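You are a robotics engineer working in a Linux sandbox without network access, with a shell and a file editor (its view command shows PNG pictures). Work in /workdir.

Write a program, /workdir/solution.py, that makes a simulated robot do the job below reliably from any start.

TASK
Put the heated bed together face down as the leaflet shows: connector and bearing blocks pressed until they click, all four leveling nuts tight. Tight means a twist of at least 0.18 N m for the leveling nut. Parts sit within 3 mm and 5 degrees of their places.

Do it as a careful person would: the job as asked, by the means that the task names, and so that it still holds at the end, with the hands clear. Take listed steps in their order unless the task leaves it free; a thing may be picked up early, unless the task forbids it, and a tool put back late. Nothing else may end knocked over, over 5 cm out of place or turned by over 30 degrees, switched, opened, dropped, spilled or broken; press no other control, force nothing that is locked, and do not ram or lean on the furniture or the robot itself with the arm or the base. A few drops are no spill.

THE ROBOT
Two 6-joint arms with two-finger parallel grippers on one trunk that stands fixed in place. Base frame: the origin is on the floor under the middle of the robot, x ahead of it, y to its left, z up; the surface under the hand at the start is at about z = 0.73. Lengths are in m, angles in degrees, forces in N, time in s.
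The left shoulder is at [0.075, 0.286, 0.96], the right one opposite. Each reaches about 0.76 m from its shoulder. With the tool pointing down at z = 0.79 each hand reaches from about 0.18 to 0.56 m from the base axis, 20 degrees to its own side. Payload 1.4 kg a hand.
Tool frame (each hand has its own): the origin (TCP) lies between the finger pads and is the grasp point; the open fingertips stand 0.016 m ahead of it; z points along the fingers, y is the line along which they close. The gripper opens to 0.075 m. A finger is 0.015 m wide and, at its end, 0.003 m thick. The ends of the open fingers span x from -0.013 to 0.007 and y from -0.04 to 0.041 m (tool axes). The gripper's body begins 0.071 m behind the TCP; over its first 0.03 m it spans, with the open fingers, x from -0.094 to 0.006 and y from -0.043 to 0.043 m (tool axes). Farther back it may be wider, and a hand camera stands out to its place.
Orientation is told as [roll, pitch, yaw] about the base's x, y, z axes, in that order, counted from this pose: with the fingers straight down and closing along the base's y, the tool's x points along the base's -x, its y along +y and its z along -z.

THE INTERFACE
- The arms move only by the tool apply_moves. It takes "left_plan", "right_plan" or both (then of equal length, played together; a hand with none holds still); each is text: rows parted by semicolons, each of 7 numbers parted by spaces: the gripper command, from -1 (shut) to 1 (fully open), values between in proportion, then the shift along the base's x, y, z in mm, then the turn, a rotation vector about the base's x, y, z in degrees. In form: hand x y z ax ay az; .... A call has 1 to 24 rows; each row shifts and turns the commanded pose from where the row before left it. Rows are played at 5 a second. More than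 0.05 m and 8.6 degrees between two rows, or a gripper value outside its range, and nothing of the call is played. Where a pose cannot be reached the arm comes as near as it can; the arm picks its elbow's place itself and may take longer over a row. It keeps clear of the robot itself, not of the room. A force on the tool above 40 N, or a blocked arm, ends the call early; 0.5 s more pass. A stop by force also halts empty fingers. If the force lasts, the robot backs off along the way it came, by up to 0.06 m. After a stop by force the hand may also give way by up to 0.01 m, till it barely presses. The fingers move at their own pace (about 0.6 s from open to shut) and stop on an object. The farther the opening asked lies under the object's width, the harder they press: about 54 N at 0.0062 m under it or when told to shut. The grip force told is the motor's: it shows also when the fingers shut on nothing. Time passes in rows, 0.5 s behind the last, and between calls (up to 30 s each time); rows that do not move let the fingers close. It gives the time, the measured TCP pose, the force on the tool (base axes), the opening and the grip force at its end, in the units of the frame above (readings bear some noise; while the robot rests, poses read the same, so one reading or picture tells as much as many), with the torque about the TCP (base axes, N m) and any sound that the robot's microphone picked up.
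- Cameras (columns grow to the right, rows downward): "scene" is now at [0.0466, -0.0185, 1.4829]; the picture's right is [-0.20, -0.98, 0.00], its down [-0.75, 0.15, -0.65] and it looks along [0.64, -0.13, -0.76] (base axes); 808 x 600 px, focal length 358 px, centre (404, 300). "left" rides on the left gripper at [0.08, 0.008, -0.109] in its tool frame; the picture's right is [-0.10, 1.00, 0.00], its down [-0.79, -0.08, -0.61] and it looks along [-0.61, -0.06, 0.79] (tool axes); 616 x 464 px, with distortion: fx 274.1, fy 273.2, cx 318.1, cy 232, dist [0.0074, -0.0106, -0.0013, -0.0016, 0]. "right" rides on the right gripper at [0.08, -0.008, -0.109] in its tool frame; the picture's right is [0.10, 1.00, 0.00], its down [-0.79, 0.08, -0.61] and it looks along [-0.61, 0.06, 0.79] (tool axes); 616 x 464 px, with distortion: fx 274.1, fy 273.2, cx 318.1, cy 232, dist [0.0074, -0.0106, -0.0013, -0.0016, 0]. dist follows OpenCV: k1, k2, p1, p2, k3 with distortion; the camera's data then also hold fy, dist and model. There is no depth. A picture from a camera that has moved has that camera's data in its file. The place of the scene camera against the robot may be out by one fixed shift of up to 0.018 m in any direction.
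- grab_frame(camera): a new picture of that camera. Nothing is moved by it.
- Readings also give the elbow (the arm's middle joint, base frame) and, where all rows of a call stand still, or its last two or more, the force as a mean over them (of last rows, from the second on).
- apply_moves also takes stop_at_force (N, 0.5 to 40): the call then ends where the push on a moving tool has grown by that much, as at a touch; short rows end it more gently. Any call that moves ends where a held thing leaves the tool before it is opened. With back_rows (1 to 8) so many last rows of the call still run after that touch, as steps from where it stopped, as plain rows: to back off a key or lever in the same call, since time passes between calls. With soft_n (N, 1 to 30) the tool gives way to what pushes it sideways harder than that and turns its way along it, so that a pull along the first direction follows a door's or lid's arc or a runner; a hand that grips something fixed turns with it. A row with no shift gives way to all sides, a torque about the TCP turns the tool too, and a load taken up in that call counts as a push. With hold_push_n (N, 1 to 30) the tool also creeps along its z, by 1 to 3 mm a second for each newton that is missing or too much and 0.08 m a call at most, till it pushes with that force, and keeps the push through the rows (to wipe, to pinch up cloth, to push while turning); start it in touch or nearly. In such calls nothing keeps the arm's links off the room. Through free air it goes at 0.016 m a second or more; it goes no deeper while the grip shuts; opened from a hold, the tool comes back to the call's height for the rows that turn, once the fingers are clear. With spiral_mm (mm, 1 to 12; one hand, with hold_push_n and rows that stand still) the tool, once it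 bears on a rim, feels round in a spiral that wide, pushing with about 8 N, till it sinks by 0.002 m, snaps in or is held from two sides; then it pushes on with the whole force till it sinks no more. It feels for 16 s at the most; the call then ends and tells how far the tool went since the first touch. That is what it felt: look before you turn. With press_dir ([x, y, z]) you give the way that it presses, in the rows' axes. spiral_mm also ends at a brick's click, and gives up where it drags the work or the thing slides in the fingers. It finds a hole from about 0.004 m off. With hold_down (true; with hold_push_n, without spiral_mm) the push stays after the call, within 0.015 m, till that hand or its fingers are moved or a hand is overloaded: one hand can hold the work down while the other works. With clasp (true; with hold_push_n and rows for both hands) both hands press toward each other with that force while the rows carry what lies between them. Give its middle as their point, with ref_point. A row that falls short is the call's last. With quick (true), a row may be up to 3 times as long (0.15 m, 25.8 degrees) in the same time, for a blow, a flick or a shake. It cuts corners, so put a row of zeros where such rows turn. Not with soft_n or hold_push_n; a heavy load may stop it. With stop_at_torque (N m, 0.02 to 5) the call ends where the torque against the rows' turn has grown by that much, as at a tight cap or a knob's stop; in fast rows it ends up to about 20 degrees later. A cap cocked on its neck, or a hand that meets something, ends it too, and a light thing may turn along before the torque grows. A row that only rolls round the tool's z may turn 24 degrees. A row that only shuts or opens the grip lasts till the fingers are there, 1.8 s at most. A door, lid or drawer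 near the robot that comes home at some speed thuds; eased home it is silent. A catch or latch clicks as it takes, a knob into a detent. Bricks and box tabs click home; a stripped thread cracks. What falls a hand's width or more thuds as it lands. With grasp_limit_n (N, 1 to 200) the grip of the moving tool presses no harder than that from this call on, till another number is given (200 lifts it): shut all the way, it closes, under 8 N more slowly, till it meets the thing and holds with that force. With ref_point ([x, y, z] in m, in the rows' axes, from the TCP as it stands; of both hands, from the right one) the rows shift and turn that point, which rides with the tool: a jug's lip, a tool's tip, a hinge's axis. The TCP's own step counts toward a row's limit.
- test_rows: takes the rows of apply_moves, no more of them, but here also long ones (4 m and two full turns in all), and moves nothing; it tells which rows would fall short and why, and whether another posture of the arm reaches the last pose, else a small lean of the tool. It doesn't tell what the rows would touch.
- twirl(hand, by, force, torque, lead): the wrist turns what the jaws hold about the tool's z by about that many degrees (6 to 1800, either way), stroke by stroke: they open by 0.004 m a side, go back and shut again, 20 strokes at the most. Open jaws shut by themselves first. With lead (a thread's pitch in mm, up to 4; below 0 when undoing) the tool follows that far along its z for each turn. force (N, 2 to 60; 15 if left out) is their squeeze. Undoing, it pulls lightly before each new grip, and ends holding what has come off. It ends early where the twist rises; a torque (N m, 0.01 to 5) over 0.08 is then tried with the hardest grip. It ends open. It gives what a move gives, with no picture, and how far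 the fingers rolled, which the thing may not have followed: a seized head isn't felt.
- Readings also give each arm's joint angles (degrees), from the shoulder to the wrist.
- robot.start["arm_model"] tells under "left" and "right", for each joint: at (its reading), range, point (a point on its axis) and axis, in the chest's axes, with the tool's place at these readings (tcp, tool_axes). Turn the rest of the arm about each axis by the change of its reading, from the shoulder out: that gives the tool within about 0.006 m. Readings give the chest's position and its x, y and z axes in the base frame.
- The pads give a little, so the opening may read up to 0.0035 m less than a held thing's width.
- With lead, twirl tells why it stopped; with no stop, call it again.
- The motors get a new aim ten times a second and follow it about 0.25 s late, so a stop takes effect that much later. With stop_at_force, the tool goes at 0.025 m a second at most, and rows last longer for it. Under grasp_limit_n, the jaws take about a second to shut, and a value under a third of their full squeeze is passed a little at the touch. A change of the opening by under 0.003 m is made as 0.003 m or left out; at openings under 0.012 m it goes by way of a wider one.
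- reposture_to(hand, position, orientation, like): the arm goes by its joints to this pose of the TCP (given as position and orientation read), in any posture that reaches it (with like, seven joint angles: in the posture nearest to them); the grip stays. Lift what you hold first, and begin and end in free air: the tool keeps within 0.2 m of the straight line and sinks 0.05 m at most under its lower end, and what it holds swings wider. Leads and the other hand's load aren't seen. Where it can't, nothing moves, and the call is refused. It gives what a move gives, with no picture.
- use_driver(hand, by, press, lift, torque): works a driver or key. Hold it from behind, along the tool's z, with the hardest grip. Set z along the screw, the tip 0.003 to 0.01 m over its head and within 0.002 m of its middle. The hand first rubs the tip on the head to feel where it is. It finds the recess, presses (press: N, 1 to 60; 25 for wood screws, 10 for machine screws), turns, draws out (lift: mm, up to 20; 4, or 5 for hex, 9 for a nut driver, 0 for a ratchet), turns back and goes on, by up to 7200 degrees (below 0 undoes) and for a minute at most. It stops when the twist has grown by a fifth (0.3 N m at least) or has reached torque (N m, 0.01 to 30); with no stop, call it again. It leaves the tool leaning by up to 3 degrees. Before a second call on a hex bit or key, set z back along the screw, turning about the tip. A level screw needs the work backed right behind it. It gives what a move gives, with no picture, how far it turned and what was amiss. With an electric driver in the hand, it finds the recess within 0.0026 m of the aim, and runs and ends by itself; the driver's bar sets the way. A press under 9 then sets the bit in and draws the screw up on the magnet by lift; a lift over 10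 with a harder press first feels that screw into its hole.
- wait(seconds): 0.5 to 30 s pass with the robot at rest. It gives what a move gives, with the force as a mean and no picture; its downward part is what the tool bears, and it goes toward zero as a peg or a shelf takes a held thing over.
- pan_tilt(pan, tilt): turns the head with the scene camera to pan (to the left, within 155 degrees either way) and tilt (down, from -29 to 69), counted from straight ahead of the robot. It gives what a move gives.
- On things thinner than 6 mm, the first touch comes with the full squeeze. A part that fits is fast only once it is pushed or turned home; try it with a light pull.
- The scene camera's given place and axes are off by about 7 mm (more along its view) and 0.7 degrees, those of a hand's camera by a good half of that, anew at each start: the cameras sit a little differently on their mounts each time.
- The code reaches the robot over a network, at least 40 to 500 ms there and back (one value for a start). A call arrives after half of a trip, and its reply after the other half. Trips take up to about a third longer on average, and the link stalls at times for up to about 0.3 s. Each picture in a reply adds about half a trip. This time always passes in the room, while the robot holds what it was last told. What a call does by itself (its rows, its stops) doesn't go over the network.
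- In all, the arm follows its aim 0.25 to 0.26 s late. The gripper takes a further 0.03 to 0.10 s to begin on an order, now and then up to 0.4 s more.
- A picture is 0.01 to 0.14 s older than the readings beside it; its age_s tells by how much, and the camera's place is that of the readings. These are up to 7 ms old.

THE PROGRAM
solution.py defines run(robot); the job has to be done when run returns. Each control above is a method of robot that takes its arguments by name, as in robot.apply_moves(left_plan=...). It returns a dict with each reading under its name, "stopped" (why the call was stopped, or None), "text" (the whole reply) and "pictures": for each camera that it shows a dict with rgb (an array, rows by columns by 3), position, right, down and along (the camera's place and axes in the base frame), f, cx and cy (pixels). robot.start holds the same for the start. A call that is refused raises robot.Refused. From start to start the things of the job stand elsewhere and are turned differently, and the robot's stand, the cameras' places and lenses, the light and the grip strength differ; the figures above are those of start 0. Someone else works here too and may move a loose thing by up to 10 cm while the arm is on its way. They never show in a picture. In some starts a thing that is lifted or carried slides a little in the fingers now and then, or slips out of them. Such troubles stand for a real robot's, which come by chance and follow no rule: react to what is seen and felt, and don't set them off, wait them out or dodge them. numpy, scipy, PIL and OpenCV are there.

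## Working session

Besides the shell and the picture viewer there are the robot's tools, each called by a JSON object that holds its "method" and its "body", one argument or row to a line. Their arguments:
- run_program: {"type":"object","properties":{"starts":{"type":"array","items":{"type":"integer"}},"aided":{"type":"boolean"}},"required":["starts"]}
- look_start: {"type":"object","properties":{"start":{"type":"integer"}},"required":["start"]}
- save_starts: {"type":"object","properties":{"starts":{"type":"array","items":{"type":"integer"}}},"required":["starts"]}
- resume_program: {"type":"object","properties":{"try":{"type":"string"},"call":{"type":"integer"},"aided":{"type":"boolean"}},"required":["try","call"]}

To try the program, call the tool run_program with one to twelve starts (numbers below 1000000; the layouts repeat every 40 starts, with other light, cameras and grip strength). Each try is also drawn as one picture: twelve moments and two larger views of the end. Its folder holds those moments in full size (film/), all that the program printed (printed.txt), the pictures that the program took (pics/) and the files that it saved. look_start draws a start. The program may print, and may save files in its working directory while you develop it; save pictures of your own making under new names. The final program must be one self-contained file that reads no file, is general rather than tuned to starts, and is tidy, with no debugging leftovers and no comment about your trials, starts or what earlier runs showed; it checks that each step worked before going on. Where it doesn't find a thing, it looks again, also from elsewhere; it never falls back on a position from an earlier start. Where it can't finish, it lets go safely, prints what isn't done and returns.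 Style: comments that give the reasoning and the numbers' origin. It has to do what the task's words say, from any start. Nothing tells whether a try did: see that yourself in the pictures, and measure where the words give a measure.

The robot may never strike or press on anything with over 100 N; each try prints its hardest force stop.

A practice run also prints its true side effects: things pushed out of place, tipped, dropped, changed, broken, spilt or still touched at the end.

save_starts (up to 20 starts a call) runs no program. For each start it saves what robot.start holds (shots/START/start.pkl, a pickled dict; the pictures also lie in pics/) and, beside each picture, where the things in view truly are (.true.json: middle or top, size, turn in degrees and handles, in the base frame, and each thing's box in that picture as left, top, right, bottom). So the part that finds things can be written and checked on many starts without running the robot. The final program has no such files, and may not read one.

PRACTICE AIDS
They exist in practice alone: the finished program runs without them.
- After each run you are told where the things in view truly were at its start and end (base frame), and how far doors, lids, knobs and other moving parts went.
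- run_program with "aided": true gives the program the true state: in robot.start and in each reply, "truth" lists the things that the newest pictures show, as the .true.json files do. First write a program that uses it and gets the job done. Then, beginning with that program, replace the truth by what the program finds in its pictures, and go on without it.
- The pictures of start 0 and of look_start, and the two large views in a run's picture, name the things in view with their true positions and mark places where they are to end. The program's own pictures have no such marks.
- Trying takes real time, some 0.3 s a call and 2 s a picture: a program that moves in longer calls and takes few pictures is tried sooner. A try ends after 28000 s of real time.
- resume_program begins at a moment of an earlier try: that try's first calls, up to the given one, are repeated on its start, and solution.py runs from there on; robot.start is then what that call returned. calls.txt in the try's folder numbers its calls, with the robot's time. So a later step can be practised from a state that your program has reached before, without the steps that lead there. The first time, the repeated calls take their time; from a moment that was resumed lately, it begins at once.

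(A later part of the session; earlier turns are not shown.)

```bash
cd /workdir && cat src/60_*.py src/65_*.py src/70_*.py
```

```text
# ---------------------------------------------------------------------------
# The work place: what is where, and looking.
# ---------------------------------------------------------------------------

class Cell:
    def __init__(self, robot):
        self.robot = robot
        self.arms = {side: Arm(robot, side) for side in SIDES}
        self.gauge = self.board = self.working = None
        self.hold = None     # the part in a hand
        self.loose = []      # the parts that lie about
        self.doubtful = []   # those of them that have to be looked at anew
        self.mounted = []    # the parts that are in place, with their poses on the plate
        self.fixtures = []   # (shape, pose) of what else is in the way
        self.mishaps = []    # (arm, its tool's pose) at which something has gone wrong

    @property
    def plate(self):
        return self.gauge.plate

    def assembly(self, but=None):
        return [(PLATE, self.plate)] + [(p.kind.shape, self.plate @ p.pose) for p in self.mounted if p is not but]

    def things(self, but=None):
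        """(shape, pose) of all that is on the table."""
        loose = [(part.kind.shape, part.pose) for part in self.loose if part is not but]
        return [(BOARD, self.board), (LEAFLET, self.board)] + self.fixtures + self.assembly() + loose

    def nearer_arm(self, point):
        return self.arms["left" if point[1] > 0 else "right"]

    def use(self, arm):
        park(self.arms[SIDES[1 - SIDES.index(arm.side)]])
        self.working = arm
        return arm

    def scene(self):
        for arm in self.arms.values():
            park(arm)
        return View(self.robot.grab_frame(camera="scene")["pictures"]["scene"])

    def snap(self, arm):
        """A hand camera's picture, posed by the arm's model, with the hand's own outline marked."""
        view = View(self.robot.grab_frame(camera=arm.side)["pictures"][arm.side])
        view.arm, view.state, view.opening = arm, arm.state(), arm.opening
        self.mark_hand(view)
        return view

    def mark_hand(self, view):
        view.pose, view.tool = view.arm.camera(view.state), view.arm.tool(view.state)
        view.free[3:-3, 3:-3] = 1
        for side in (1, -1):
            view.cover(apply(view.tool, finger(view.opening, side) * MM), 3 if view.arm.calibrated else 14)
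        view.cover(apply(view.tool, np.array(list(itertools.product((-94, 8), (-45, 45), (-58, -75)))) * MM), 6)

    def spot_plate(self):
        """The plate's rough pose from the scene camera, which looks other ways if the plate does not show."""
        for pan, tilt in ((0, 60), (15, 50), (-15, 68)):
            self.robot.pan_tilt(pan=pan, tilt=tilt)
            view = self.scene()
            T, contrast = search_plate(view)
            if contrast > 0.35:
                return T @ pose(rot_z(socket_side(view, T).argmax() * np.pi / 2))
        raise Trouble("the bed plate is not to be seen")

    def settle_socket(self, views):
        scores = sum(socket_side(view, self.plate) for view in views)
        self.gauge.plate = self.plate @ pose(rot_z(scores.argmax() * np.pi / 2))

    def gauge_poses(self, arm):
        """Joints from which the plate is in view, drawn so that they differ as much as working poses do."""
        random, centre, out = np.random.default_rng(1), self.plate[:3, 3], []
        camera = View(self.robot.start["pictures"][arm.side])
        for _ in range(3000):
            turn, tilt, lean = rad(random.uniform((-80, -25, -25), (80, 35, 25)))
            place = np.r_[centre[:2] + random.uniform((-0.36, -0.33), (0.0, 0.33)), random.uniform(0.85, 0.95)]
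            T = pose(tool_axes(bearing(arm, place) + turn, tilt, lean), place)
            camera.pose = T @ arm.mount
            pixel = camera.project(centre)
            if 130 < pixel[0] < 490 and 60 < pixel[1] < 215 and norm(camera.eye - centre) < 0.4:
                q, points = arm.solve(T, rad(3)), hand_points(T)
                if q is not None and points[:, 2].min() > SAFE_Z + 0.02 and not hits_stand(points - (0.02, 0, 0.02)):
                    out.append(q)
        return out

    def calibrate(self):
        """Shows each camera the plate from nine poses, each as unlike the earlier ones as can be."""
        self.gauge, views = Gauge(self.arms, self.spot_plate()), []
        for arm in self.arms.values():
            poses, visited, good = np.array(self.gauge_poses(self.use(arm))), [], 0
            while good < 9:
                if len(visited) > 16 or not len(poses):
                    raise Trouble(f"the {arm.side} camera does not see the plate well enough")
                weights = (2, 1, 1, 1.5, 1.5, 0.7)  # for how far each joint ranges
                apart = [np.linalg.norm((poses - q) * weights, axis=1) for q in visited]
                worth = np.min(apart, axis=0) if visited else -np.linalg.norm(poses - poses.mean(0), axis=1) * 5
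                visited.append(poses[(worth - 0.15 * np.abs(poses - arm.q).max(1)).argmax()])
                travel(arm, visited[-1])
                views.append(self.snap(arm))
                good += bool(self.gauge.update(arm, views[-1]))
            arm.calibrated = True
        # The first pictures were weighed about a poor guess, so all are gone through once more.
        self.gauge.forget()
        for view in views:
            self.mark_hand(view)
            self.gauge.update(view.arm, view)
        for view in views:
            self.mark_hand(view)
        self.settle_socket(views)
        self.board = find_board(views)

    def look(self, arm, held=(), strained=False, at_plate=False):
        """A picture from where the arm is; the plate, if in view, sets it and the arm's model right.
        held: (shape, pose) of what is in the hand. strained: the arm bears on something, and so is bent.
        at_plate: the work is at the plate, which may therefore have been pushed."""
        view = self.snap(arm)
        covers = [(PLATE, pose(p=-2 * MM * UP))] + [(part.kind.shape, part.pose) for part in self.mounted]
        covers += [(shape, inverse(self.plate) @ T) for shape, T in held]
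        carriage = next((part.pose for part in self.mounted if part.kind is CARRIAGE), None)
        view.on_plate = self.gauge.update(arm, view, covers, carriage, strained)
        if view.on_plate is None and at_plate:
            before = self.gauge.covariance.copy()
            self.gauge.loosen(5 * MM, rad(4))
            view.on_plate = self.gauge.update(arm, view, covers, carriage, strained)
            if not view.on_plate:
                self.gauge.covariance = before
        return view

    def look_at(self, arm, point, earlier=(), distance=0.0):
        """A picture of the point from a side that the earlier pictures did not take: a close one, or from that
        distance one of all around it."""
        screens = [(shape, inverse(T)) for shape, T in self.assembly()
                   if shape.distance(apply(inverse(T), [point]))[0] > 4 * MM]

        def cost(option):
            q, eye = option[0], option[1][:3, 3]
            apart = min([angle_between(eye - point, view.eye - point) for view in earlier] + [rad(50)])
            hidden = any(shape.hides(apply(T, [point]), apply(T, eye), 3 * MM)[0] for shape, T in screens)
            slant = abs(angle_between(eye - point, UP) - rad(20 if distance else 35))
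            return norm(eye - point) + 0.1 * slant - 0.3 * apart + 0.03 * norm(q - arm.q) + 0.3 * hidden

        for aside in rad([22, 8] if distance else [8, 28]):
            options = viewpoints(arm, point, aside, distance)
            if options:
                travel(self.use(arm), min(options, key=cost)[0])
                return self.look(arm)
        raise Trouble(f"the {arm.side} camera cannot be brought near {point.round(2)}")

    def check_plate(self):
        """Makes sure where the plate lies, even if it has been moved far."""
        for shift, turn in ((3, 3), (12, 8), (12, 3)):
            anew = (shift, turn) == (12, 3)
            if anew:
                T = self.spot_plate()
                quarters = round((heading(self.plate) - heading(T)) / (np.pi / 2))
                self.gauge.plate = T @ pose(rot_z(quarters * np.pi / 2))
            self.gauge.loosen(shift * MM, rad(turn))
            views, centre = [], self.plate[:3, 3]
            for _ in range(2):
                views.append(self.look_at(self.nearer_arm(centre), centre, views, 0.26))
            if all(view.on_plate for view in views):
                if anew and not self.mounted:
                    self.settle_socket(views)
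                return
        raise Trouble("the bed plate is not to be made out")


# ---------------------------------------------------------------------------
# Keeping track of the loose parts, which may also be dropped or moved by others.
# ---------------------------------------------------------------------------

FITS = 0.38  # a part's edges match with 0.5 to 1, anything else with under 0.2


def missing(cell, kind):
    return kind.count - sum(part.kind is kind for part in cell.loose + cell.mounted)


def known_parts(cell):
    return cell.loose + [Part(part.kind, cell.plate @ part.pose) for part in cell.mounted]


def examine(cell, kind, point, thorough=False):
    """Looks closely at the point, from two sides and if need be a third. A part of this kind that is there is
    entered among the loose ones and returned."""
    arm, views = cell.nearer_arm(point), []
    blockers = [(shape, T) for shape, T in cell.assembly() if norm(T[:3, 3] - point) < shape.radius + 0.06]
    for count in range(1, 3 + thorough):
        views.append(cell.look_at(arm, point, views))
        if count < 2:
            continue
        T, score = fit_part(kind, views, cell.board, point, blockers, count == 3)
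        part = Part(kind, T)
        P('examine', kind.name, count, score, point * 1e3, part.centre * 1e3, 'tilt', deg(angle_between(T[:3, 2], UP)), truth_gap(cell, part)); shot(views[-1], kind, T, f'ex {score:.2f}')  #D
        if any(p.kind is kind and norm(p.centre - part.centre) < 10 * MM for p in known_parts(cell)):
            return None
        if score > (0.5 if thorough and count == 2 else FITS):
            cell.loose.append(part)
            if kind is CARRIAGE and not cell.fixtures:
                cell.fixtures.append((RAILS, T))
            return part
    return None


def overview(cell, attempt):
    """Three wide pictures of each half of the board and what lies round it; at each attempt from elsewhere."""
    random, views = np.random.default_rng(attempt), []
    for out, arm in zip((-1, 1), cell.arms.values()):
        for x, y in ((0.08, -0.14), (0.31, -0.13), (0.2, 0.08)):
            point = apply(cell.board, np.r_[(out * x, y) + random.uniform(-0.06, 0.06, 2) * (attempt > 0), 0])
            point[0] = max(point[0], 0.28)
            if viewpoints(arm, point, rad(22), 0.3):
                views.append(cell.look_at(arm, point, distance=0.3))
    return views


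def survey(cell, attempts=2):
    """Brings the list of loose parts up to date. Parts that still show where they were are taken as unmoved."""
    for attempt in range(len(cell.mishaps), len(cell.mishaps) + attempts):
        kinds = [kind for kind in KINDS if sum(part.kind is kind for part in cell.mounted) < kind.count]
        found = spots(overview(cell, attempt), cell.board, kinds) if kinds else {}
        for kind, candidates in found.items():
            places = [point for _, point in candidates]
            P('spots', kind.name, [(round(float(s), 2), *(p[:2] * 1e3).round().astype(int).tolist()) for s, p in candidates[:kind.count + 2]])  #D
            for part in [part for part in cell.loose if part.kind is kind]:
                if part in cell.doubtful or all(norm((point - part.centre)[:2]) > 15 * MM for point in places):
                    cell.loose.remove(part)
                    places.insert(0, part.centre)
            misses = []
            for point in places:
                taken = [p for p in known_parts(cell) if norm((p.centre - point)[:2]) < (p.kind.spot or 0.02) + 5 * MM]
                if missing(cell, kind) and len(misses) < 4 and not taken:
                    if all(norm(point - other) > 10 * MM for other in misses):
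                        if not examine(cell, kind, point, thorough=attempt > 0):
                            misses.append(point)
        cell.doubtful = []
        if not any(missing(cell, kind) for kind in KINDS):
            return


# ---------------------------------------------------------------------------
# Choosing how to hold a part. One grip has to suit both where it lies and where
# it goes; if none does, the part is set down in between, the other way up, turned,
# or where the other arm can take it.
# ---------------------------------------------------------------------------

class Terrain:
    """What stands on the table, as maps with cells of 1 mm: for each height, how far it is to the nearest thing
    that reaches higher. Things count as solid right down, so where the hand has room it can also come and go
    straight from above. things: (shape, pose)."""

    CORNER, CELLS = np.array([0.05, -0.65]), (850, 1300)

    def __init__(self, things):
        solids = [apply(T, solid) for shape, T in [*things, (ARM_STAND, np.eye(4))] for solid in shape.solids]
        tops = np.array([max(round(2 * solid[:, 2].max() / MM) * MM / 2, TABLE_Z + MM) for solid in solids])
        self.levels, free = np.r_[TABLE_Z, np.unique(tops)], np.ones(self.CELLS, np.uint8)
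        self.maps = np.zeros((len(self.levels) + 1, *self.CELLS), np.uint8)  # in half mm
        self.maps[-1] = 255
        for i in range(len(self.levels) - 1, 0, -1):
            for solid in itertools.compress(solids, tops == self.levels[i]):
                outline = ((solid[:, :2] - self.CORNER)[:, ::-1] / MM * 16).round().astype(np.int32, order="C")
                cv2.fillConvexPoly(free, cv2.convexHull(outline), 0, shift=4)
            self.maps[i] = cv2.convertScaleAbs(cv2.distanceTransform(free, cv2.DIST_L2, 5), alpha=2)

    def distance(self, points):
        cells = np.clip(((points[..., :2] - self.CORNER) / MM).round(), 0, np.subtract(self.CELLS, 1)).astype(int)
        return self.maps[np.searchsorted(self.levels, points[..., 2]), cells[..., 0], cells[..., 1]] * (MM / 2)

    def room(self, tools, opening):
        """For an array of tool poses, by how much the hand could be off sideways without touching anything."""
        points, beside, below = gripper_points(round(opening / MM))
        rooms = []
        for T in np.array_split(np.asarray(tools), len(tools) // 1000 + 1):
            world = points @ T[:, :3, :3].transpose(0, 2, 1) + T[:, None, :3, 3] - below[:, None] * UP
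            rooms.append((self.distance(world) - beside).min(1))
        return np.concatenate(rooms)

    def best_opening(self, T, width):
        """The opening that leaves the fingers most room inside and outside, and that room."""
        openings = np.minimum(width + np.array([4, 6, 8, 11, 14, 18, 23, 28]) * MM, FULL_OPENING)
        rooms = np.array([self.room([T], opening)[0] for opening in openings])
        best = (rooms + 0.1 * openings).argmax()
        return openings[best], rooms[best]


class Grips:
    """All ways to pinch a kind of part, as arrays by pinch and by the tool's tilt about the closing line.
    tool: the tool's pose on the part. point, width: what is pinched. cost: less is firmer."""

    TILTS = rad(np.arange(0, 360, 6))

    def __init__(self, kind):
        pinches = []
        for turn, width, points in kind.holds:
            skin, _, _ = gripper_points(round(width + 6))
            for (point, cost), side, past in itertools.product(points.items(), (0, 180), (2.5, 4.5, 7, 10)):
                if side and not kind.period:
                    continue
                axes = [tool_axes(rad(turn + side), tilt) for tilt in self.TILTS]
                tools = np.array([pose(R, (point - (16 - past) * R[:, 2]) * MM) for R in axes])  # tips that far past
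                clear = [kind.shape.distance(apply(T, skin)).min() > 2 * MM for T in tools]
                pinches.append((tools, np.array(point) * MM, width * MM, np.where(clear, cost + 4 / past, np.inf)))
        self.tool, self.point, self.width, self.cost = map(np.array, zip(*pinches))


grips_for = functools.lru_cache(None)(Grips)


def twins(kind, T):
    """The poses in which the part looks the same as at T. For round parts, those with their y about level."""
    if not kind.period:
        T = T @ pose(rot_z(math.atan2(T[2, 1], T[2, 0])))
    poses = [T @ pose(rot_z(turn)) for turn in np.arange(0, 2 * np.pi - 1e-6, kind.period or rad(15))]
    if kind in (SHORT_SPACER, TALL_SPACER) and T[2, 2] < 0.9:
        poses += [P @ pose(rot_x(np.pi), 2 * kind.shape.centre) for P in poses]
    return [P for P in poses if kind.period or abs(P[2, 1]) < 0.25]


def posture_costs(arm, tools):
    """For an array of tool poses: infinite unless the arm can be there and 35 mm above; else a cost that grows
    near the joints' limits, and as the wrist leaves its stiffest place, which is over the fingertips."""
    q = np.array([arm.joints(tools), arm.joints(shifted(tools, 35 * MM * UP))])
    spare = np.nan_to_num(np.minimum(q - JOINT_LOW, JOINT_HIGH - q), nan=-1).min(0)
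    slant = np.arccos(np.clip(-tools[:, 2, :3] @ unit(WRIST_TO_TCP), -1, 1))
    costs = (np.exp(-spare / rad(12)).sum(1) + (slant / rad(30)) ** 2 + (q[0, :, 4] / rad(45)) ** 2
             + (tools[:, 2, 1] / 0.2) ** 2)
    return np.where((spare > 0).all(1), costs, np.inf)


def stance_costs(cell, kind, poses, terrain, gaps, weight):
    """What it costs to have the hand on the part at these poses, by arm, pose, pinch and tilt.
    gaps: between pad and part, in mm; the best counts. weight: how much the arm's posture matters."""
    grips, poses = grips_for(kind), np.array(poses)
    costs = np.full((2, len(poses), *grips.cost.shape), np.inf, np.float32)
    for i, (tools, width) in enumerate(zip(grips.tool, grips.width)):
        # Beyond a tilt of 53 degrees the camera is in the table.
        upward = poses[:, 2, :3] @ tools[:, :3, 1:3]
        tilt, at = np.nonzero((upward[..., 1] < -0.6) & (np.abs(upward[..., 0]) < 0.55) & (grips.cost[i, :, None] < 99))
        T = poses[at] @ tools[tilt]
        postures = np.array([posture_costs(arm, T) * weight for arm in cell.arms.values()])
        for arm, failed in cell.mishaps[-4:]:
            postures[SIDES.index(arm.side)] += (T[:, :3, :3] * failed[:3, :3]).sum((1, 2)) > 1 + 2 * math.cos(rad(20))
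        some = np.isfinite(postures).any(0)
        room = np.max([terrain.room(T[some], min(width + 2 * gap * MM, FULL_OPENING)) for gap in gaps], axis=0)
        tight = np.where(room > MM, 3 * np.exp((MM - room) / (1.5 * MM)) + 0.5 * np.exp(-room / (8 * MM)), np.inf)
        costs[:, at[some], i, tilt[some]] = postures[:, some] + tight
    return costs


def free_places(cell, kind, terrain):
    """Level places with room around them, spread over what the arms reach well. They are on the board or on
    the 9 cm of table before it, as other things may lie further off."""
    local = np.stack(np.meshgrid(np.arange(-0.34, 0.341, 0.01), np.arange(-0.24, 0.141, 0.01), 0), -1).reshape(-1, 3)
    points = apply(cell.board, local)
    points[:, 2] = ground(cell.board, points)
    room = terrain.distance(points + MM * UP) - kind.shape.radius
    usable = (np.abs((np.abs(local[:, :2]) - BOARD_HALF).max(1)) > kind.shape.radius + 8 * MM) & (room > 14 * MM)
    # The white connector is seen better on the board than on the white table.
    costs = np.where(usable, -2 * np.minimum(room, 0.05) + 0.02 * (kind is CONNECTOR) * (points[:, 2] < BOARD_Z), 9)
    wishes = [(0.33, 0)] + [(x, out * y) for x, y in ((0.36, 0.08), (0.34, 0.2), (0.45, 0.22), (0.42, 0.34))
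                            for out in (1, -1)]
    best = {(costs + np.linalg.norm(points[:, :2] - wish, axis=1)).argmin() for wish in wishes}
    return [points[i] for i in sorted(best) if usable[i]]


def stations(cell, kind, terrain):
    """The poses in which a part can be set down; and for each the number of its station, which twins share."""
    poses, numbers = [], []
    for place, rest in itertools.product(free_places(cell, kind, terrain), kind.rests):
        for turn in headings(kind, rest, rad(30)):
            T = pose(rot_z(turn) @ rest)
            T = shifted(T, place - np.r_[apply(T, kind.shape.centre)[:2], lowest(kind, T)])
            number = len(poses)
            poses += twins(kind, T)
            numbers += [number] * (len(poses) - number)
    return np.array(poses), np.array(numbers)


class Carry:
    """One move of a part. start, goal: its poses. final: the goal is the one asked for, not a station."""

    def __init__(self, arm, grips, pinch, tilt, start, goal, final):
        self.arm, self.start, self.goal, self.final = arm, start, goal, final
        self.tool, self.point, self.width = grips.tool[pinch, tilt], grips.point[pinch], grips.width[pinch]


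# The hand can tilt by 48 degrees one way and 36 the other before it meets the table, not quite enough to stand
# a part up. So a part may be set down leaning by one or two steps of tilt, from which it drops onto its foot.
LEANS = {0: 0.0, 1: 0.6, -1: 0.6, 2: 1.8, -2: 1.8}


def next_carry(cell, part, goals=None, reserved=(), regrip_cost=1.5):
    """The first carry on the cheapest way to one of the goal poses, by way of three stations at most. Without
    goals, the part only has to get off the reserved things."""
    kind, grips, starts = part.kind, grips_for(part.kind), twins(part.kind, part.pose)
    takes = stance_costs(cell, kind, starts, Terrain(cell.things()), (4, 7, 11), 0.4)
    terrain = Terrain(cell.things(part) + list(reserved))
    finals = stance_costs(cell, kind, goals, terrain, (2,), 1.0) if goals else np.full_like(takes, np.inf)
    first, direct = takes.min(1) + grips.cost, finals.min(1)
    onward = direct  # by arm and grip: the cost of all that follows once the part is held that way
    if not (first + direct).min() < (direct + grips.cost).min() + regrip_cost + 1.5:
        poses, numbers = stations(cell, kind, terrain)
        if len(poses):
            stances = stance_costs(cell, kind, poses, terrain, (8,), 0.4)
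            puts = functools.reduce(np.minimum, (np.roll(stances, -lean, -1) + cost for lean, cost in LEANS.items()))
            puts += np.where(poses[:, 2, 2] > 0.99, regrip_cost, regrip_cost + 0.5)[:, None, None]
            for _ in range(3):
                rest = np.full(len(poses), np.inf if goals else 0.0)
                np.minimum.at(rest, numbers, (stances + (grips.cost + onward)[:, None]).min((0, 2, 3)))
                via = puts + rest[numbers, None, None].astype(np.float32)
                onward = np.minimum(direct, via.min(1))
    a, pinch, tilt = best = np.unravel_index((first + onward).argmin(), first.shape)
    if not np.isfinite((first + onward)[best]):
        raise Trouble(f"no grip brings the {kind.name} to its place")
    final = bool(direct[best] <= onward[best])
    if final:
        goal = goals[finals[a, :, pinch, tilt].argmin()]
    else:
        at = via[a, :, pinch, tilt].argmin()
        lean = min(LEANS, key=lambda n: stances[a, at, pinch, (tilt + n) % len(Grips.TILTS)] + LEANS[n])
        goal = poses[at] @ grips.tool[pinch, (tilt + lean) % len(Grips.TILTS)] @ inverse(grips.tool[pinch, tilt])
        goal = shifted(goal, (lowest(kind, poses[at]) - lowest(kind, goal)) * UP)
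    carry = Carry(cell.arms[SIDES[a]], grips, pinch, tilt, starts[takes[a, :, pinch, tilt].argmin()], goal, final)
    carry.cost = (first + onward)[best]  #D
    return carry
```

```bash
cd /workdir && cat src/75_*.py; echo ------; cat dev/tools.py; echo ------; cat dev/exp0.py; echo -----; cat dev/expG.py; echo -----; cat dev/expI.py; echo -----; cat dev/expJ.py; cat dev/data.py
```

```text
# ---------------------------------------------------------------------------
# Taking and putting.
# ---------------------------------------------------------------------------

class Hold:
    """A part in a hand. seen: its pose in the hand camera's axes, which no error of the arm's model touches."""

    def __init__(self, cell, part, arm, grip, view):
        self.cell, self.part, self.arm, self.grip, self.kind = cell, part, arm, grip, part.kind
        self.seen = inverse(view.pose) @ part.pose
        self.on_tool = inverse(arm.tool()) @ part.pose

    @property
    def pose(self):
        return self.arm.tool() @ self.on_tool

    @property
    def point(self):
        return self.on_tool[:3, 3]

    def look(self, shift=(0.03, 0.2, 0.3), turn=(0.5, 1.0, 0.5), reaches=(4, 3, 2, 1.5, 1.5), strained=False):
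        """Measures the part in the fingers and the plate in one picture. Gives the part's pose."""
        view = self.view = self.cell.look(self.arm, [(self.kind.shape, self.pose)], strained)
        doubt = spread(shift, turn, view.tool[:3, :3], self.pose[:3, :3] @ (self.kind.shape.centre - self.grip.point))
        T, self.score = refine([Sight(view, self.kind)], view.pose @ self.seen, doubt, None, reaches)
        self.seen, self.part.pose = inverse(view.pose) @ T, T
        if not strained:
            self.on_tool = inverse(self.arm.tool()) @ T
        shot(view, self.kind, T, f'{self.score:.2f} {view.on_plate}')
        return T

    def rests_at(self, z):
        """The part was last seen bearing on something of known height. That tells its distance from the camera,
        which a picture alone tells only to some 2 mm."""
        T, ray = self.part.pose, unit(self.part.centre - self.view.eye)
        slide = ray * np.clip((z - T[2, 3]) / ray[2], -5 * MM, 5 * MM)
        self.part.pose = shifted(T, slide)
        self.seen = inverse(self.view.pose) @ self.part.pose
        self.on_tool = shifted(self.on_tool, self.view.tool[:3, :3].T @ slide)
        P('   depth fix', slide @ ray * 1e3, slide * 1e3)

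    def tool_for(self, T):
        return T @ inverse(self.on_tool)

    def corners(self):
        return apply(self.on_tool, self.kind.shape.corners)

    def move(self, T, step=6 * MM):
        way = line(self.arm, self.tool_for(T), step)
        if way is None:
            raise Trouble(f"the {self.kind.name} cannot be brought to its place")
        return self.arm.glide(way)

    def aim(self, T, within):
        return self.arm.aim(self.tool_for(T), self.point, within, (1.5 * MM, 6 * MM))

    def landing(self, T):
        """By how much the part will miss T when the shoulder lowers it."""
        J, gap = self.arm.levers(self.point), difference(T, self.pose)
        return J[:, 1] * gap[2] / J[2, 1] - gap

    def let_go(self):
        self.arm.set_opening(self.grip.width + 2 * RELEASE_GAP)
        self.arm.glide(line(self.arm, shifted(self.arm.tool(), 30 * MM * UP), 8 * MM))


def take(cell, part, arm, grip, start):
    part.pose = start
    cell.use(arm).set_opening(grip.width + 2 * PICK_GAP, grasp_limit_n=10)
    travel(arm, arm.solve(shifted(start @ grip.tool, 30 * MM * UP)))
    for last in (False, True):
        view = cell.look(arm)
        T, score = refine([Sight(view, part.kind)], part.pose, spread((2.5, 2.5, 0.03), (0.3, 0.3, 3)), None, (6, 4, 3, 2, 1.5))
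        P('take', part.kind.name, score, mmdeg(difference(T, part.pose)), view.on_plate); shot(view, part.kind, T, 'take')
        part.pose = T
        seen = inverse(view.pose) @ T
        if not last:
            arm.glide(line(arm, part.pose @ grip.tool, 8 * MM))
        arm.aim(part.pose @ grip.tool, np.zeros(3), (1.2 * MM, rad(2.5), rad(2.5)), (-1 * MM, 1.2 * MM), 5)
    arm.set_opening(0)
    arm.set_opening(0, grasp_limit_n=35)
    view.pose = arm.camera()
    hold = Hold(cell, part, arm, grip, view)
    was = hold.on_tool
    hold.look((0.1, 2.5, 0.5), (2, 1, 3), (8, 6, 4, 3, 2, 1.5))
    P(' shut', arm.opening * 1e3, arm.reading('grip_force'), hold.score, mmdeg(difference(hold.on_tool, was)))
    hold.move(shifted(hold.pose, 25 * MM * UP))
    return hold


# Where to try next when a part has not gone on, in steps along and across the camera's line of sight.
# A single picture tells least along it.
SEARCH = [(0, 0), (0, 0), (1, 0), (-1, 0), (0.5, 0.8), (0.5, -0.8), (-0.5, 0.8), (-0.5, -0.8), (2, 0), (-2, 0), (0, 0)]


def start_on(hold, seat, entry, pitch, within, deep, twist=0.0, press=10 * MM):
    """Gets the part, which hangs over its seat on the plate, started on its peg or in its socket. entry: the
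    height over the seat where they meet. pitch: the step of the search. deep: how far in it has to be."""
    cell, arm = hold.cell, hold.arm
    for attempt, (along, across) in enumerate(SEARCH):
        def target():
            sight = unit((hold.pose[:3, 3] - arm.camera()[:3, 3]) * (1, 1, 0))
            return shifted(cell.plate @ seat, pitch * (along * sight + across * np.cross(UP, sight)) + entry * UP)

        for _ in range(3):
            hold.look()
            miss = hold.landing(target())
            if norm(miss[:2]) < 1.3 * within[0] and norm(miss[3:5]) < 1.3 * within[1] and abs(miss[5]) < 1.3 * within[2]:
                break
            hold.aim(target(), within)
        P(' try', along, across, 'land', sighted(hold, hold.landing(shifted(cell.plate @ seat, entry * UP))))
        command = arm.lower(hold.pose[2, 3] - target()[2, 3] + press, hold.point)
        for size in rad([1.2, 2.5]):
            if hold.pose[2, 3] > target()[2, 3] - deep - 2 * MM:
                arm.wobble(command, size, twist + size / 2)
        at = difference(hold.look(strained=True), cell.plate @ seat)
        P('  read', sighted(hold, difference(hold.pose, cell.plate @ seat))[:3], 'seen', sighted(hold, at), arm.reading('force'), hold.view.on_plate)
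        if at[2] < entry - deep and norm(at[:2]) < 5 * MM:
            return True
        if attempt == 0:
            hold.rests_at(target()[2, 3])
        hold.move(shifted(hold.pose, (target()[2, 3] + 5 * MM - hold.pose[2, 3]) * UP), 4 * MM)
        cell.gauge.loosen(0.4 * MM, rad(0.2))
    return False


def slide_down(hold, seat, height):
    hold.move(shifted(hold.pose, ((hold.cell.plate @ seat)[2, 3] + height - hold.pose[2, 3]) * UP), 4 * MM)
    hold.cell.gauge.loosen(0.5 * MM, rad(0.3))
    at = difference(hold.look(strained=True), hold.cell.plate @ seat)
    P('  slid', sighted(hold, at), hold.arm.reading('force'))
    return at[2]


def press_home(arm, point):
    """Presses down harder and harder until there is a click. True if there was one."""
    q, arm.heard = arm.q, ""
    for force in range(8, 37, 7):
        if not arm.push([force - 3, force, force], point, q) or "click" in arm.heard:
            break
        P('  press', force, arm.reading('force'), deg(arm.q - q))
    P('  pressed', force, arm.reading('force'), deg(arm.q - q))
    if not arm.adrift:
        arm.push([0.6 * force, 0.3 * force, 0], point, q)
    return "click" in arm.heard
------
# ---- development helpers (not part of the final program)
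import pickle,time,os,sys
np.set_printoptions(precision=2,suppress=True,linewidth=200)
KEY={RELIEF:'relief',CONNECTOR:'connector',SHORT_SPACER:'short',TALL_SPACER:'tall',CARRIAGE:'carriage',BLOCK:'block',NUT:'nut'}
LOG=None
def P(*a):
    global LOG
    LOG=LOG or open('log.txt','a'); print(*[round(float(x),2) if isinstance(x,(float,np.floating)) else x for x in a],file=LOG,flush=True)
def mmdeg(d): return np.r_[d[:3]*1e3,deg(d[3:])]
def pack(v,tag):
    d=dict(v.__dict__); d['rgb']=cv2.imencode('.png',v.rgb.astype(np.uint8))[1]; d['free']=cv2.imencode('.png',v.free)[1]; d['tag']=tag; d.pop('colours',None)
    d['arm']=getattr(getattr(v,'arm',None),'side',None); return d
def crop(v,p,size=.08,out=130):
    w=int(size/v.pixel_size(p)); c=v.project(p)
    return cv2.resize(cv2.getRectSubPix(v.rgb,(w,w),tuple(c)),(out,out),interpolation=cv2.INTER_CUBIC).clip(0,255)[...,::-1].astype(np.uint8).copy(),c,out/w
NSHOT=[0]
def shot(v,kind,T,name,size=None,out=260):
    im,c,s=crop(v,apply(T,kind.shape.centre),size or max(.06,kind.shape.radius*2.6),out)
    for u in (Sight(v,kind).edges(T)[1]-c)*s+(out-1)/2: cv2.circle(im,tuple((u*16).round().astype(int)),8,(0,255,255),-1,cv2.LINE_AA,4)
    NSHOT[0]+=1; pickle.dump((NSHOT[0],getattr(v,'call',None),name,kind.name,T,v.pose,getattr(v,'tool',None),getattr(v,'opening',None),getattr(getattr(v,'arm',None),'side',None)),open('looks.pkl','ab')); cv2.putText(im,f'{NSHOT[0]} {name}',(2,12),0,.45,(255,255,255)); os.makedirs('s',exist_ok=True); cv2.imwrite(f's/{NSHOT[0]:03d}.jpg',im)
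def talk():
    note=Arm.note
    def n2(s,r,way=()):
        note(s,r,way); t=[l for l in r['text'].split('\n') if not l.startswith(('left','right','time','chest','head','stops so'))]
        if t or r['stopped']: P('TEXT',r['time'],t)
    Arm.note=n2
class Counted:
    def __init__(s,robot): s._r=robot; s.calls=0; s.start=robot.start; s.Refused=robot.Refused; s.last=None
    def __getattr__(s,n):
        f=getattr(s._r,n)
        def g(**k):
            s.calls+=1; s.last=f(**k); return s.last
        return g
class Pk(pickle.Pickler):
    def persistent_id(s,o):
        if isinstance(o,Counted): return 'robot'
        if isinstance(o,Kind): return o.name
        if isinstance(o,Shape):
            for k in KINDS:
                if k.shape is o: return 'shape '+k.name
        if isinstance(o,type) and globals().get(o.__name__) is o: return 'class '+o.__name__
    def reducer_override(s,o):
        if globals().get(type(o).__name__) is type(o) and not isinstance(o,type):
            import copyreg; return copyreg._reconstructor,(type(o),object,None),o.__dict__
        return NotImplemented
def save(robot,obj,name):
    with open(f'{name}.pkl','wb') as f: Pk(f).dump((robot.calls,robot.start0,obj))
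    P('SAVED',name,'call',robot.calls)
def restore(robot,path):
    class U(pickle.Unpickler):
        def persistent_load(s,i):
            if i=='robot': return robot
            if i.startswith('class '): return globals()[i[6:]]
            return {**{k.name:k for k in KINDS},**{'shape '+k.name:k.shape for k in KINDS}}[i]
    n,st,obj=U(open(path,'rb')).load()
    if robot is not None: robot.calls=n; robot.start=robot.start0=st
    return obj
def sighted(h,d):
    s=unit((h.pose[:3,3]-h.arm.camera()[:3,3])*(1,1,0)); A=np.array([s,np.cross(UP,s),UP]); return mmdeg(np.r_[A@d[:3],A@d[3:]])
def counted(robot):
    snap=Cell.snap
    def s2(c,arm):
        v=snap(c,arm); v.call=c.robot.calls; return v
    Cell.snap=s2
    r=Counted(robot); r.start0=robot.start; talk(); return r
------
def at(x,y,z): return pose(p=np.array([x,y,z])*MM)
def begin(robot,keys):
    robot=counted(robot); c=Cell(robot); c.find_plate(); tr=robot.grab_frame(camera='scene')['truth']; vs=c.calibrate(); c.board=find_board(vs)
    Pl=[t for t in tr if t['name']=='heated bed plate'][0]; W=c.plate@inverse(pose(rot_z(rad(Pl['yaw'])),(*Pl['centre'][:2],PLATE_Z)))
    for t in tr:
        for k in KINDS:
            if KEY[k] in t['name'] and 'size' in t:
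                p=apply(W,t['centre']); c.loose.append(Part(k,pose(rot_z(rad(t['yaw'])),p-k.shape.centre*(rot_z(rad(t['yaw']))@np.ones(3)*0+(0,0,1))))); c.loose[-1].rough=p
    return robot,c
def locate(c,part):
    p=getattr(part,'rough',None); p=part.centre if p is None else p; part.rough=None
    arm=c.arms['left' if p[1]>0 else 'right']; E=[]
    for i in range(2): E.append(c.look_at(arm,p,E))
    part.pose,s=fit_part(part.kind,E,c.board,p); P('located',part.kind.name,s); shot(E[0],part.kind,part.pose,'fit')
def fetch(c,part,seat):
    while True:
        locate(c,part); t=time.process_time()
        k,final=Planner(c,part).first_carry(twins(part.kind,c.plate@seat)); arm,grip,start,goal=k.arm,k.grip,k.start,k.goal
        P('=====',part.kind.name,final,time.process_time()-t,'s cost',k.cost,arm.side,'tilt',deg(angle_between((goal@grip.tool)[:3,2],-UP)),grip.tool[:3,3]*1e3,deg(arm.solve(goal@grip.tool)))
        seat2=inverse(c.plate)@goal; h=take(c,part,arm,grip,start)
        if final: return h,seat2
        travel(arm,arm.solve(h.tool_for(shifted(goal,25*MM*UP))),h.corners()); h.look(); h.move(shifted(goal,-1*MM*UP)); h.look(); P('set',mmdeg(difference(goal,h.pose)))
        arm.set_opening(grip.width+2*PICK_GAP); arm.glide(line(arm,shifted(arm.tool(),35*MM*UP)))

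def pulselog():
    pul=Arm.pulse; F=open('pulses.txt','w')
    def p2(s,step):
        q=s.q; f=s.floor[(step>0).astype(int),np.arange(6)]; r=pul(s,step); print(s.side,*deg(np.r_[step,s.q-q,f,q]).round(3),file=F,flush=True); return r
    Arm.pulse=p2
def truth_of(c,robot,arm):
    tr=robot.grab_frame(camera=arm.side)['truth']; Pl=[t for t in tr if t['name']=='heated bed plate'][0]; W=inverse(pose(rot_z(rad(Pl['yaw'])),(*Pl['centre'][:2],PLATE_Z)))
    return ' '.join(f"{t['name'][-6:]}{(apply(W,t['centre'])*1e3).round().astype(int).tolist()}{t['tilt']}" for t in tr if 'size' in t and 0<norm(np.array(t['centre'])-Pl['centre'])<.11 and 'board' not in t['name'])
-----
def mount(c,robot,kind,seat,entry,pitch,within,deep,press=False,twist=0,keep=False):
    part=min((p for p in c.loose if p.kind is kind),key=lambda p:norm(p.centre-apply(c.plate,seat[:3,3])))
    h,seat=fetch(c,part,seat); arm=h.arm
    travel(arm,arm.solve(h.tool_for(shifted(c.plate@seat,(entry+5)*MM*UP))),h.corners())
    if keep: return h,seat
    ok=start_on(h,seat,entry*MM,pitch*MM,within,deep*MM,rad(twist),(deep+7)*MM)
    if ok and kind is RELIEF:
        slide_down(h,seat,10*MM); ok=start_on(h,seat,7*MM,0,(3*MM,rad(3),rad(1.2)),2.5*MM,rad(3),7*MM)
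    if ok and press: P(' click',press_home(arm,h.point)); P(sighted(h,difference(h.look(strained=True),c.plate@seat)))
    elif ok: slide_down(h,seat,-4*MM)
    if not ok: raise Trouble('no '+kind.name)
    h.let_go(); c.loose.remove(part); c.mounted.append((kind.shape,seat)); c.gauge.loosen(1*MM,rad(.5)); c.look(arm)
    P(' done',arm.reply['time'],truth_of(c,robot,arm))
def run(robot):
    pulselog(); robot,c=begin(robot,None); save(robot,c,'cal'); tol=(.6*MM,rad(2),rad(30))
    try:
        mount(c,robot,RELIEF,at(-55,55,0),30.5,1.6,(.6*MM,rad(2),rad(1.5)),5)
        save(robot,c,'relief')
        mount(c,robot,SHORT_SPACER,at(-55,55,5),25.5,1.6,tol,5)
        for s in STUDS[1:]: mount(c,robot,TALL_SPACER,at(*s,0),30.5,1.6,tol,5)
        save(robot,c,'spacers')
        mount(c,robot,CARRIAGE,at(0,0,18),12.5,1.2,(.6*MM,rad(1),rad(.5)),4)
        save(robot,c,'carriage')
        for x in (-22,22): mount(c,robot,BLOCK,at(x,0,22),6,1,(.5*MM,rad(1.5),rad(1.5)),1.5,True,1)
        save(robot,c,'blocks')
    except Trouble as e: print(e)
-----
def tr(c,robot,arm):
    T=robot.grab_frame(camera=arm.side)['truth']; p=arm.tool()[:3,3]
    return [(t['centre'],t['yaw']) for t in T if 'size' in t and ('plate' in t['name'] or ('nut' in t['name'] and norm(t['centre']-p)<.04))]
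def about(centre,angle): return pose(p=centre)@pose(rot_z(angle))@pose(p=-centre)
def nut_pose(c,seat,z,az,tilt):
    R=tool_axes(az,tilt); return pose(R,(c.plate@seat)[:3,3]+(z+7.7*MM)*UP-12.5*MM*R[:,2])
def run(robot):
    robot=counted(robot); c=restore(robot,'/workdir/runs/019_start30/blocks.pkl')
    part=min((p for p in c.loose if p.kind is NUT),key=lambda p:norm(p.centre-(.517,-.168,.748)))
    h,seat=fetch(c,part,at(55,55,22)); arm=h.arm
    travel(arm,arm.solve(h.tool_for(shifted(c.plate@seat,14*MM*UP))),h.corners())
    P(start_on(h,seat,8.5*MM,1.6*MM,(.6*MM,rad(1.5),rad(30)),2.5*MM,0,10*MM)); z=5*MM
    def turn(angle,drop,**o):
        T=arm.tool(); C=(c.plate@seat)[:3,3]; n=int(abs(angle)/rad(6.7))+1
        way=[arm.solve(shifted(about(C,angle*t)@T,-drop*min(1,4*t)*UP),-RESERVE) for t in eased(n)]
        ok=arm.glide(way,**o); cq=joints_for(arm.side,arm.command)
        P(' turned',ok,deg(difference(arm.tool(),T)[5]),'lag',deg(cq-arm.q)[5],arm.reading('force'),arm.reading('wrist_torque'),'off',(apply(arm.tool(),apply(inverse(T),C))-C)*1e3)
        return ok
    turn(-rad(40),3*MM)
    b=bearing(arm,(c.plate@seat)[:3,3]); tilt=rad(18); obs=c.assembly()
    P('room',[(a,round(1e3*clearance(nut_pose(c,seat,0,b+rad(a),tilt),.05,c.board,obs)),arm.solve(nut_pose(c,seat,0,b+rad(a),tilt)) is not None) for a in range(-105,106,15)])
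    arm.set_opening(.05,grasp_limit_n=12); arm.glide(line(arm,shifted(arm.tool(),30*MM*UP)))
    hi,lo=b+rad(85),b-rad(85)
    travel(arm,arm.solve(shifted(nut_pose(c,seat,z,hi,tilt),30*MM*UP))); c.look(arm); arm.glide(line(arm,nut_pose(c,seat,z,hi,tilt),6*MM))
    for i in range(20):
        c.gauge.loosen(1.5*MM,rad(1.5)); v=c.look(arm,[(NUT.shape,shifted(c.plate@seat,z*UP))])
        T,sc=refine([Sight(v,NUT)],shifted(c.plate@seat,z*UP),spread((.3,.3,1),.5),None,(6,4,3,2,1.5)); shot(v,NUT,T,f'{sc:.2f} {v.on_plate}')
        d=difference(T,c.plate@seat); z=max(d[2],0)
        P(i,arm.reply['time'],'nut',d[:3]*1e3,'gap',arm.gap(nut_pose(c,seat,z,hi,tilt),np.zeros(3))[:3]*1e3,tr(c,robot,arm))
        if i>9: save(robot,(c,h,seat,z),f'n{i}')
        arm.set_opening(0)
        ok=turn(lo-hi,1.5*MM,stop_at_torque=.12)
        az=heading(arm.tool()@pose(POINTING_DOWN)); az=b+(az-b+np.pi)%(2*np.pi)-np.pi
        if not ok: P('STOP',tr(c,robot,arm))
        arm.set_opening(.05)
        if not ok and z<1.5*MM: break
        n=int((hi-az)/rad(6.7))+1
        arm.glide([arm.solve(nut_pose(c,seat,z,az+(hi-az)*t,tilt),-RESERVE) for t in eased(n)])
    hi=b+rad(40); n=int(abs(hi-az)/rad(6.7))+2
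    arm.glide([arm.solve(nut_pose(c,seat,z,az+(hi-az)*t,tilt),-RESERVE) for t in eased(n)]); arm.anchor(joints_for(arm.side,arm.command))
    c.gauge.loosen(3*MM,rad(4)); c.look(arm); arm.aim(nut_pose(c,seat,z,hi,tilt),np.zeros(3),(1.2*MM,rad(3),rad(10)),(-1*MM,1*MM),4)
    P('before',tr(c,robot,arm)); save(robot,(c,h,seat,z),'seated')
    arm.set_opening(0,grasp_limit_n=35)
    T=arm.tool(); C=(c.plate@seat)[:3,3]; J=arm.levers(apply(inverse(T),C)); q0=arm.q
    for k in range(1,26):
        q=arm.solve(about(C,-rad(2*k))@T,-RESERVE); cmd=q-8*J[2]/STIFFNESS+LAG*np.r_[0,1,0,0,0,0]
        arm.play([cmd,cmd]); P(2*k,'turned',deg(difference(arm.tool(),T)[5]),'lag',deg(cmd-arm.q),arm.reading('force'),arm.reading('wrist_torque'),tr(c,robot,arm))
-----
def run(robot):
    robot,c=begin(robot,None); P('plate',c.plate[:3,3],deg(heading(c.plate)))
    P0=c.plate; goal=pose(rot_z(rad(35))@P0[:3,:3],P0[:3,3]+(-.065,0,0)); best=None
    for arm in c.arms.values():
        for s in STUDS:
            for az in range(0,360,15):
                for tilt in (0,8,15,22,30):
                    R=tool_axes(rad(az),rad(tilt)); g=pose(R,np.array([*s,19])*MM-6*MM*R[:,2])
                    cs=[posture_cost(arm,X@g) for X in (P0,goal)]
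                    if None in cs: continue
                    k=sum(cs)+2*abs(unit(np.array([*s,0.]))@R[:,0])
                    if not best or k<best[0]: best=k,arm,g,s,az,tilt
    k,arm,g,*r=best; P(k,arm.side,r)
    c.use(arm).set_opening(.035,grasp_limit_n=10); travel(arm,arm.solve(shifted(P0@g,40*MM*UP))); c.look(arm); arm.glide(line(arm,c.plate@g,8*MM))
    arm.aim(c.plate@g,np.zeros(3),(1.2*MM,rad(2.5),rad(2.5)),(-2*MM,2*MM),5); arm.set_opening(0); arm.set_opening(0,grasp_limit_n=200)
    def rep(n):
        tr=robot.grab_frame(camera='scene')['truth']; t=[t for t in tr if t['name']=='heated bed plate'][0]
        P(n,t['centre'],t['yaw'],t['tilt'],'tool',arm.tool()[:3,3]*1e3,deg(heading(arm.tool())),arm.opening*1e3,arm.reading('force'),arm.reading('wrist_torque'),arm.reading('grip_force'))
    rep('shut'); lift=LIFT if 'LIFT' in globals() else (6 if P0[1,3]<-.08 else 0)
    arm.glide(line(arm,shifted(arm.tool(),lift*MM*UP),3*MM)); rep('lifted')
    for t in (.33,.66,1):
        arm.glide(line(arm,shifted(moved(P0,difference(goal,P0)*t)@g,lift*MM*UP),5*MM)); rep(t)
    arm.glide(line(arm,goal@g,3*MM)); rep('down'); arm.set_opening(.035); arm.glide(line(arm,shifted(arm.tool(),40*MM*UP))); rep('end'); park(arm)
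import pickle,glob
from lib import *
import lib
def unpack(d):
    v=View.__new__(View); v.__dict__.update(d); v.rgb=cv2.imdecode(d['rgb'],1).astype(np.float32); v.free=cv2.imdecode(d['free'],0); return v
def load(f):
    D=pickle.load(open(f,'rb')); D['views']=[unpack(d) for d in D['views']]; return D
def crop(v,p,size=.08,out=130):
    w=int(size/v.pixel_size(p)); c=v.project(p)
    return cv2.resize(cv2.getRectSubPix(v.rgb,(w,w),tuple(c)),(out,out),interpolation=cv2.INTER_CUBIC).clip(0,255)[...,::-1].astype(np.uint8).copy(),c,out/w
def sheet(ims,cols,f='/workdir/tmp/a.png'):
    ims=list(ims)
    while len(ims)%cols: ims.append(ims[0]*0)
    cv2.imwrite(f,np.vstack([np.hstack(ims[i:i+cols]) for i in range(0,len(ims),cols)]))
```

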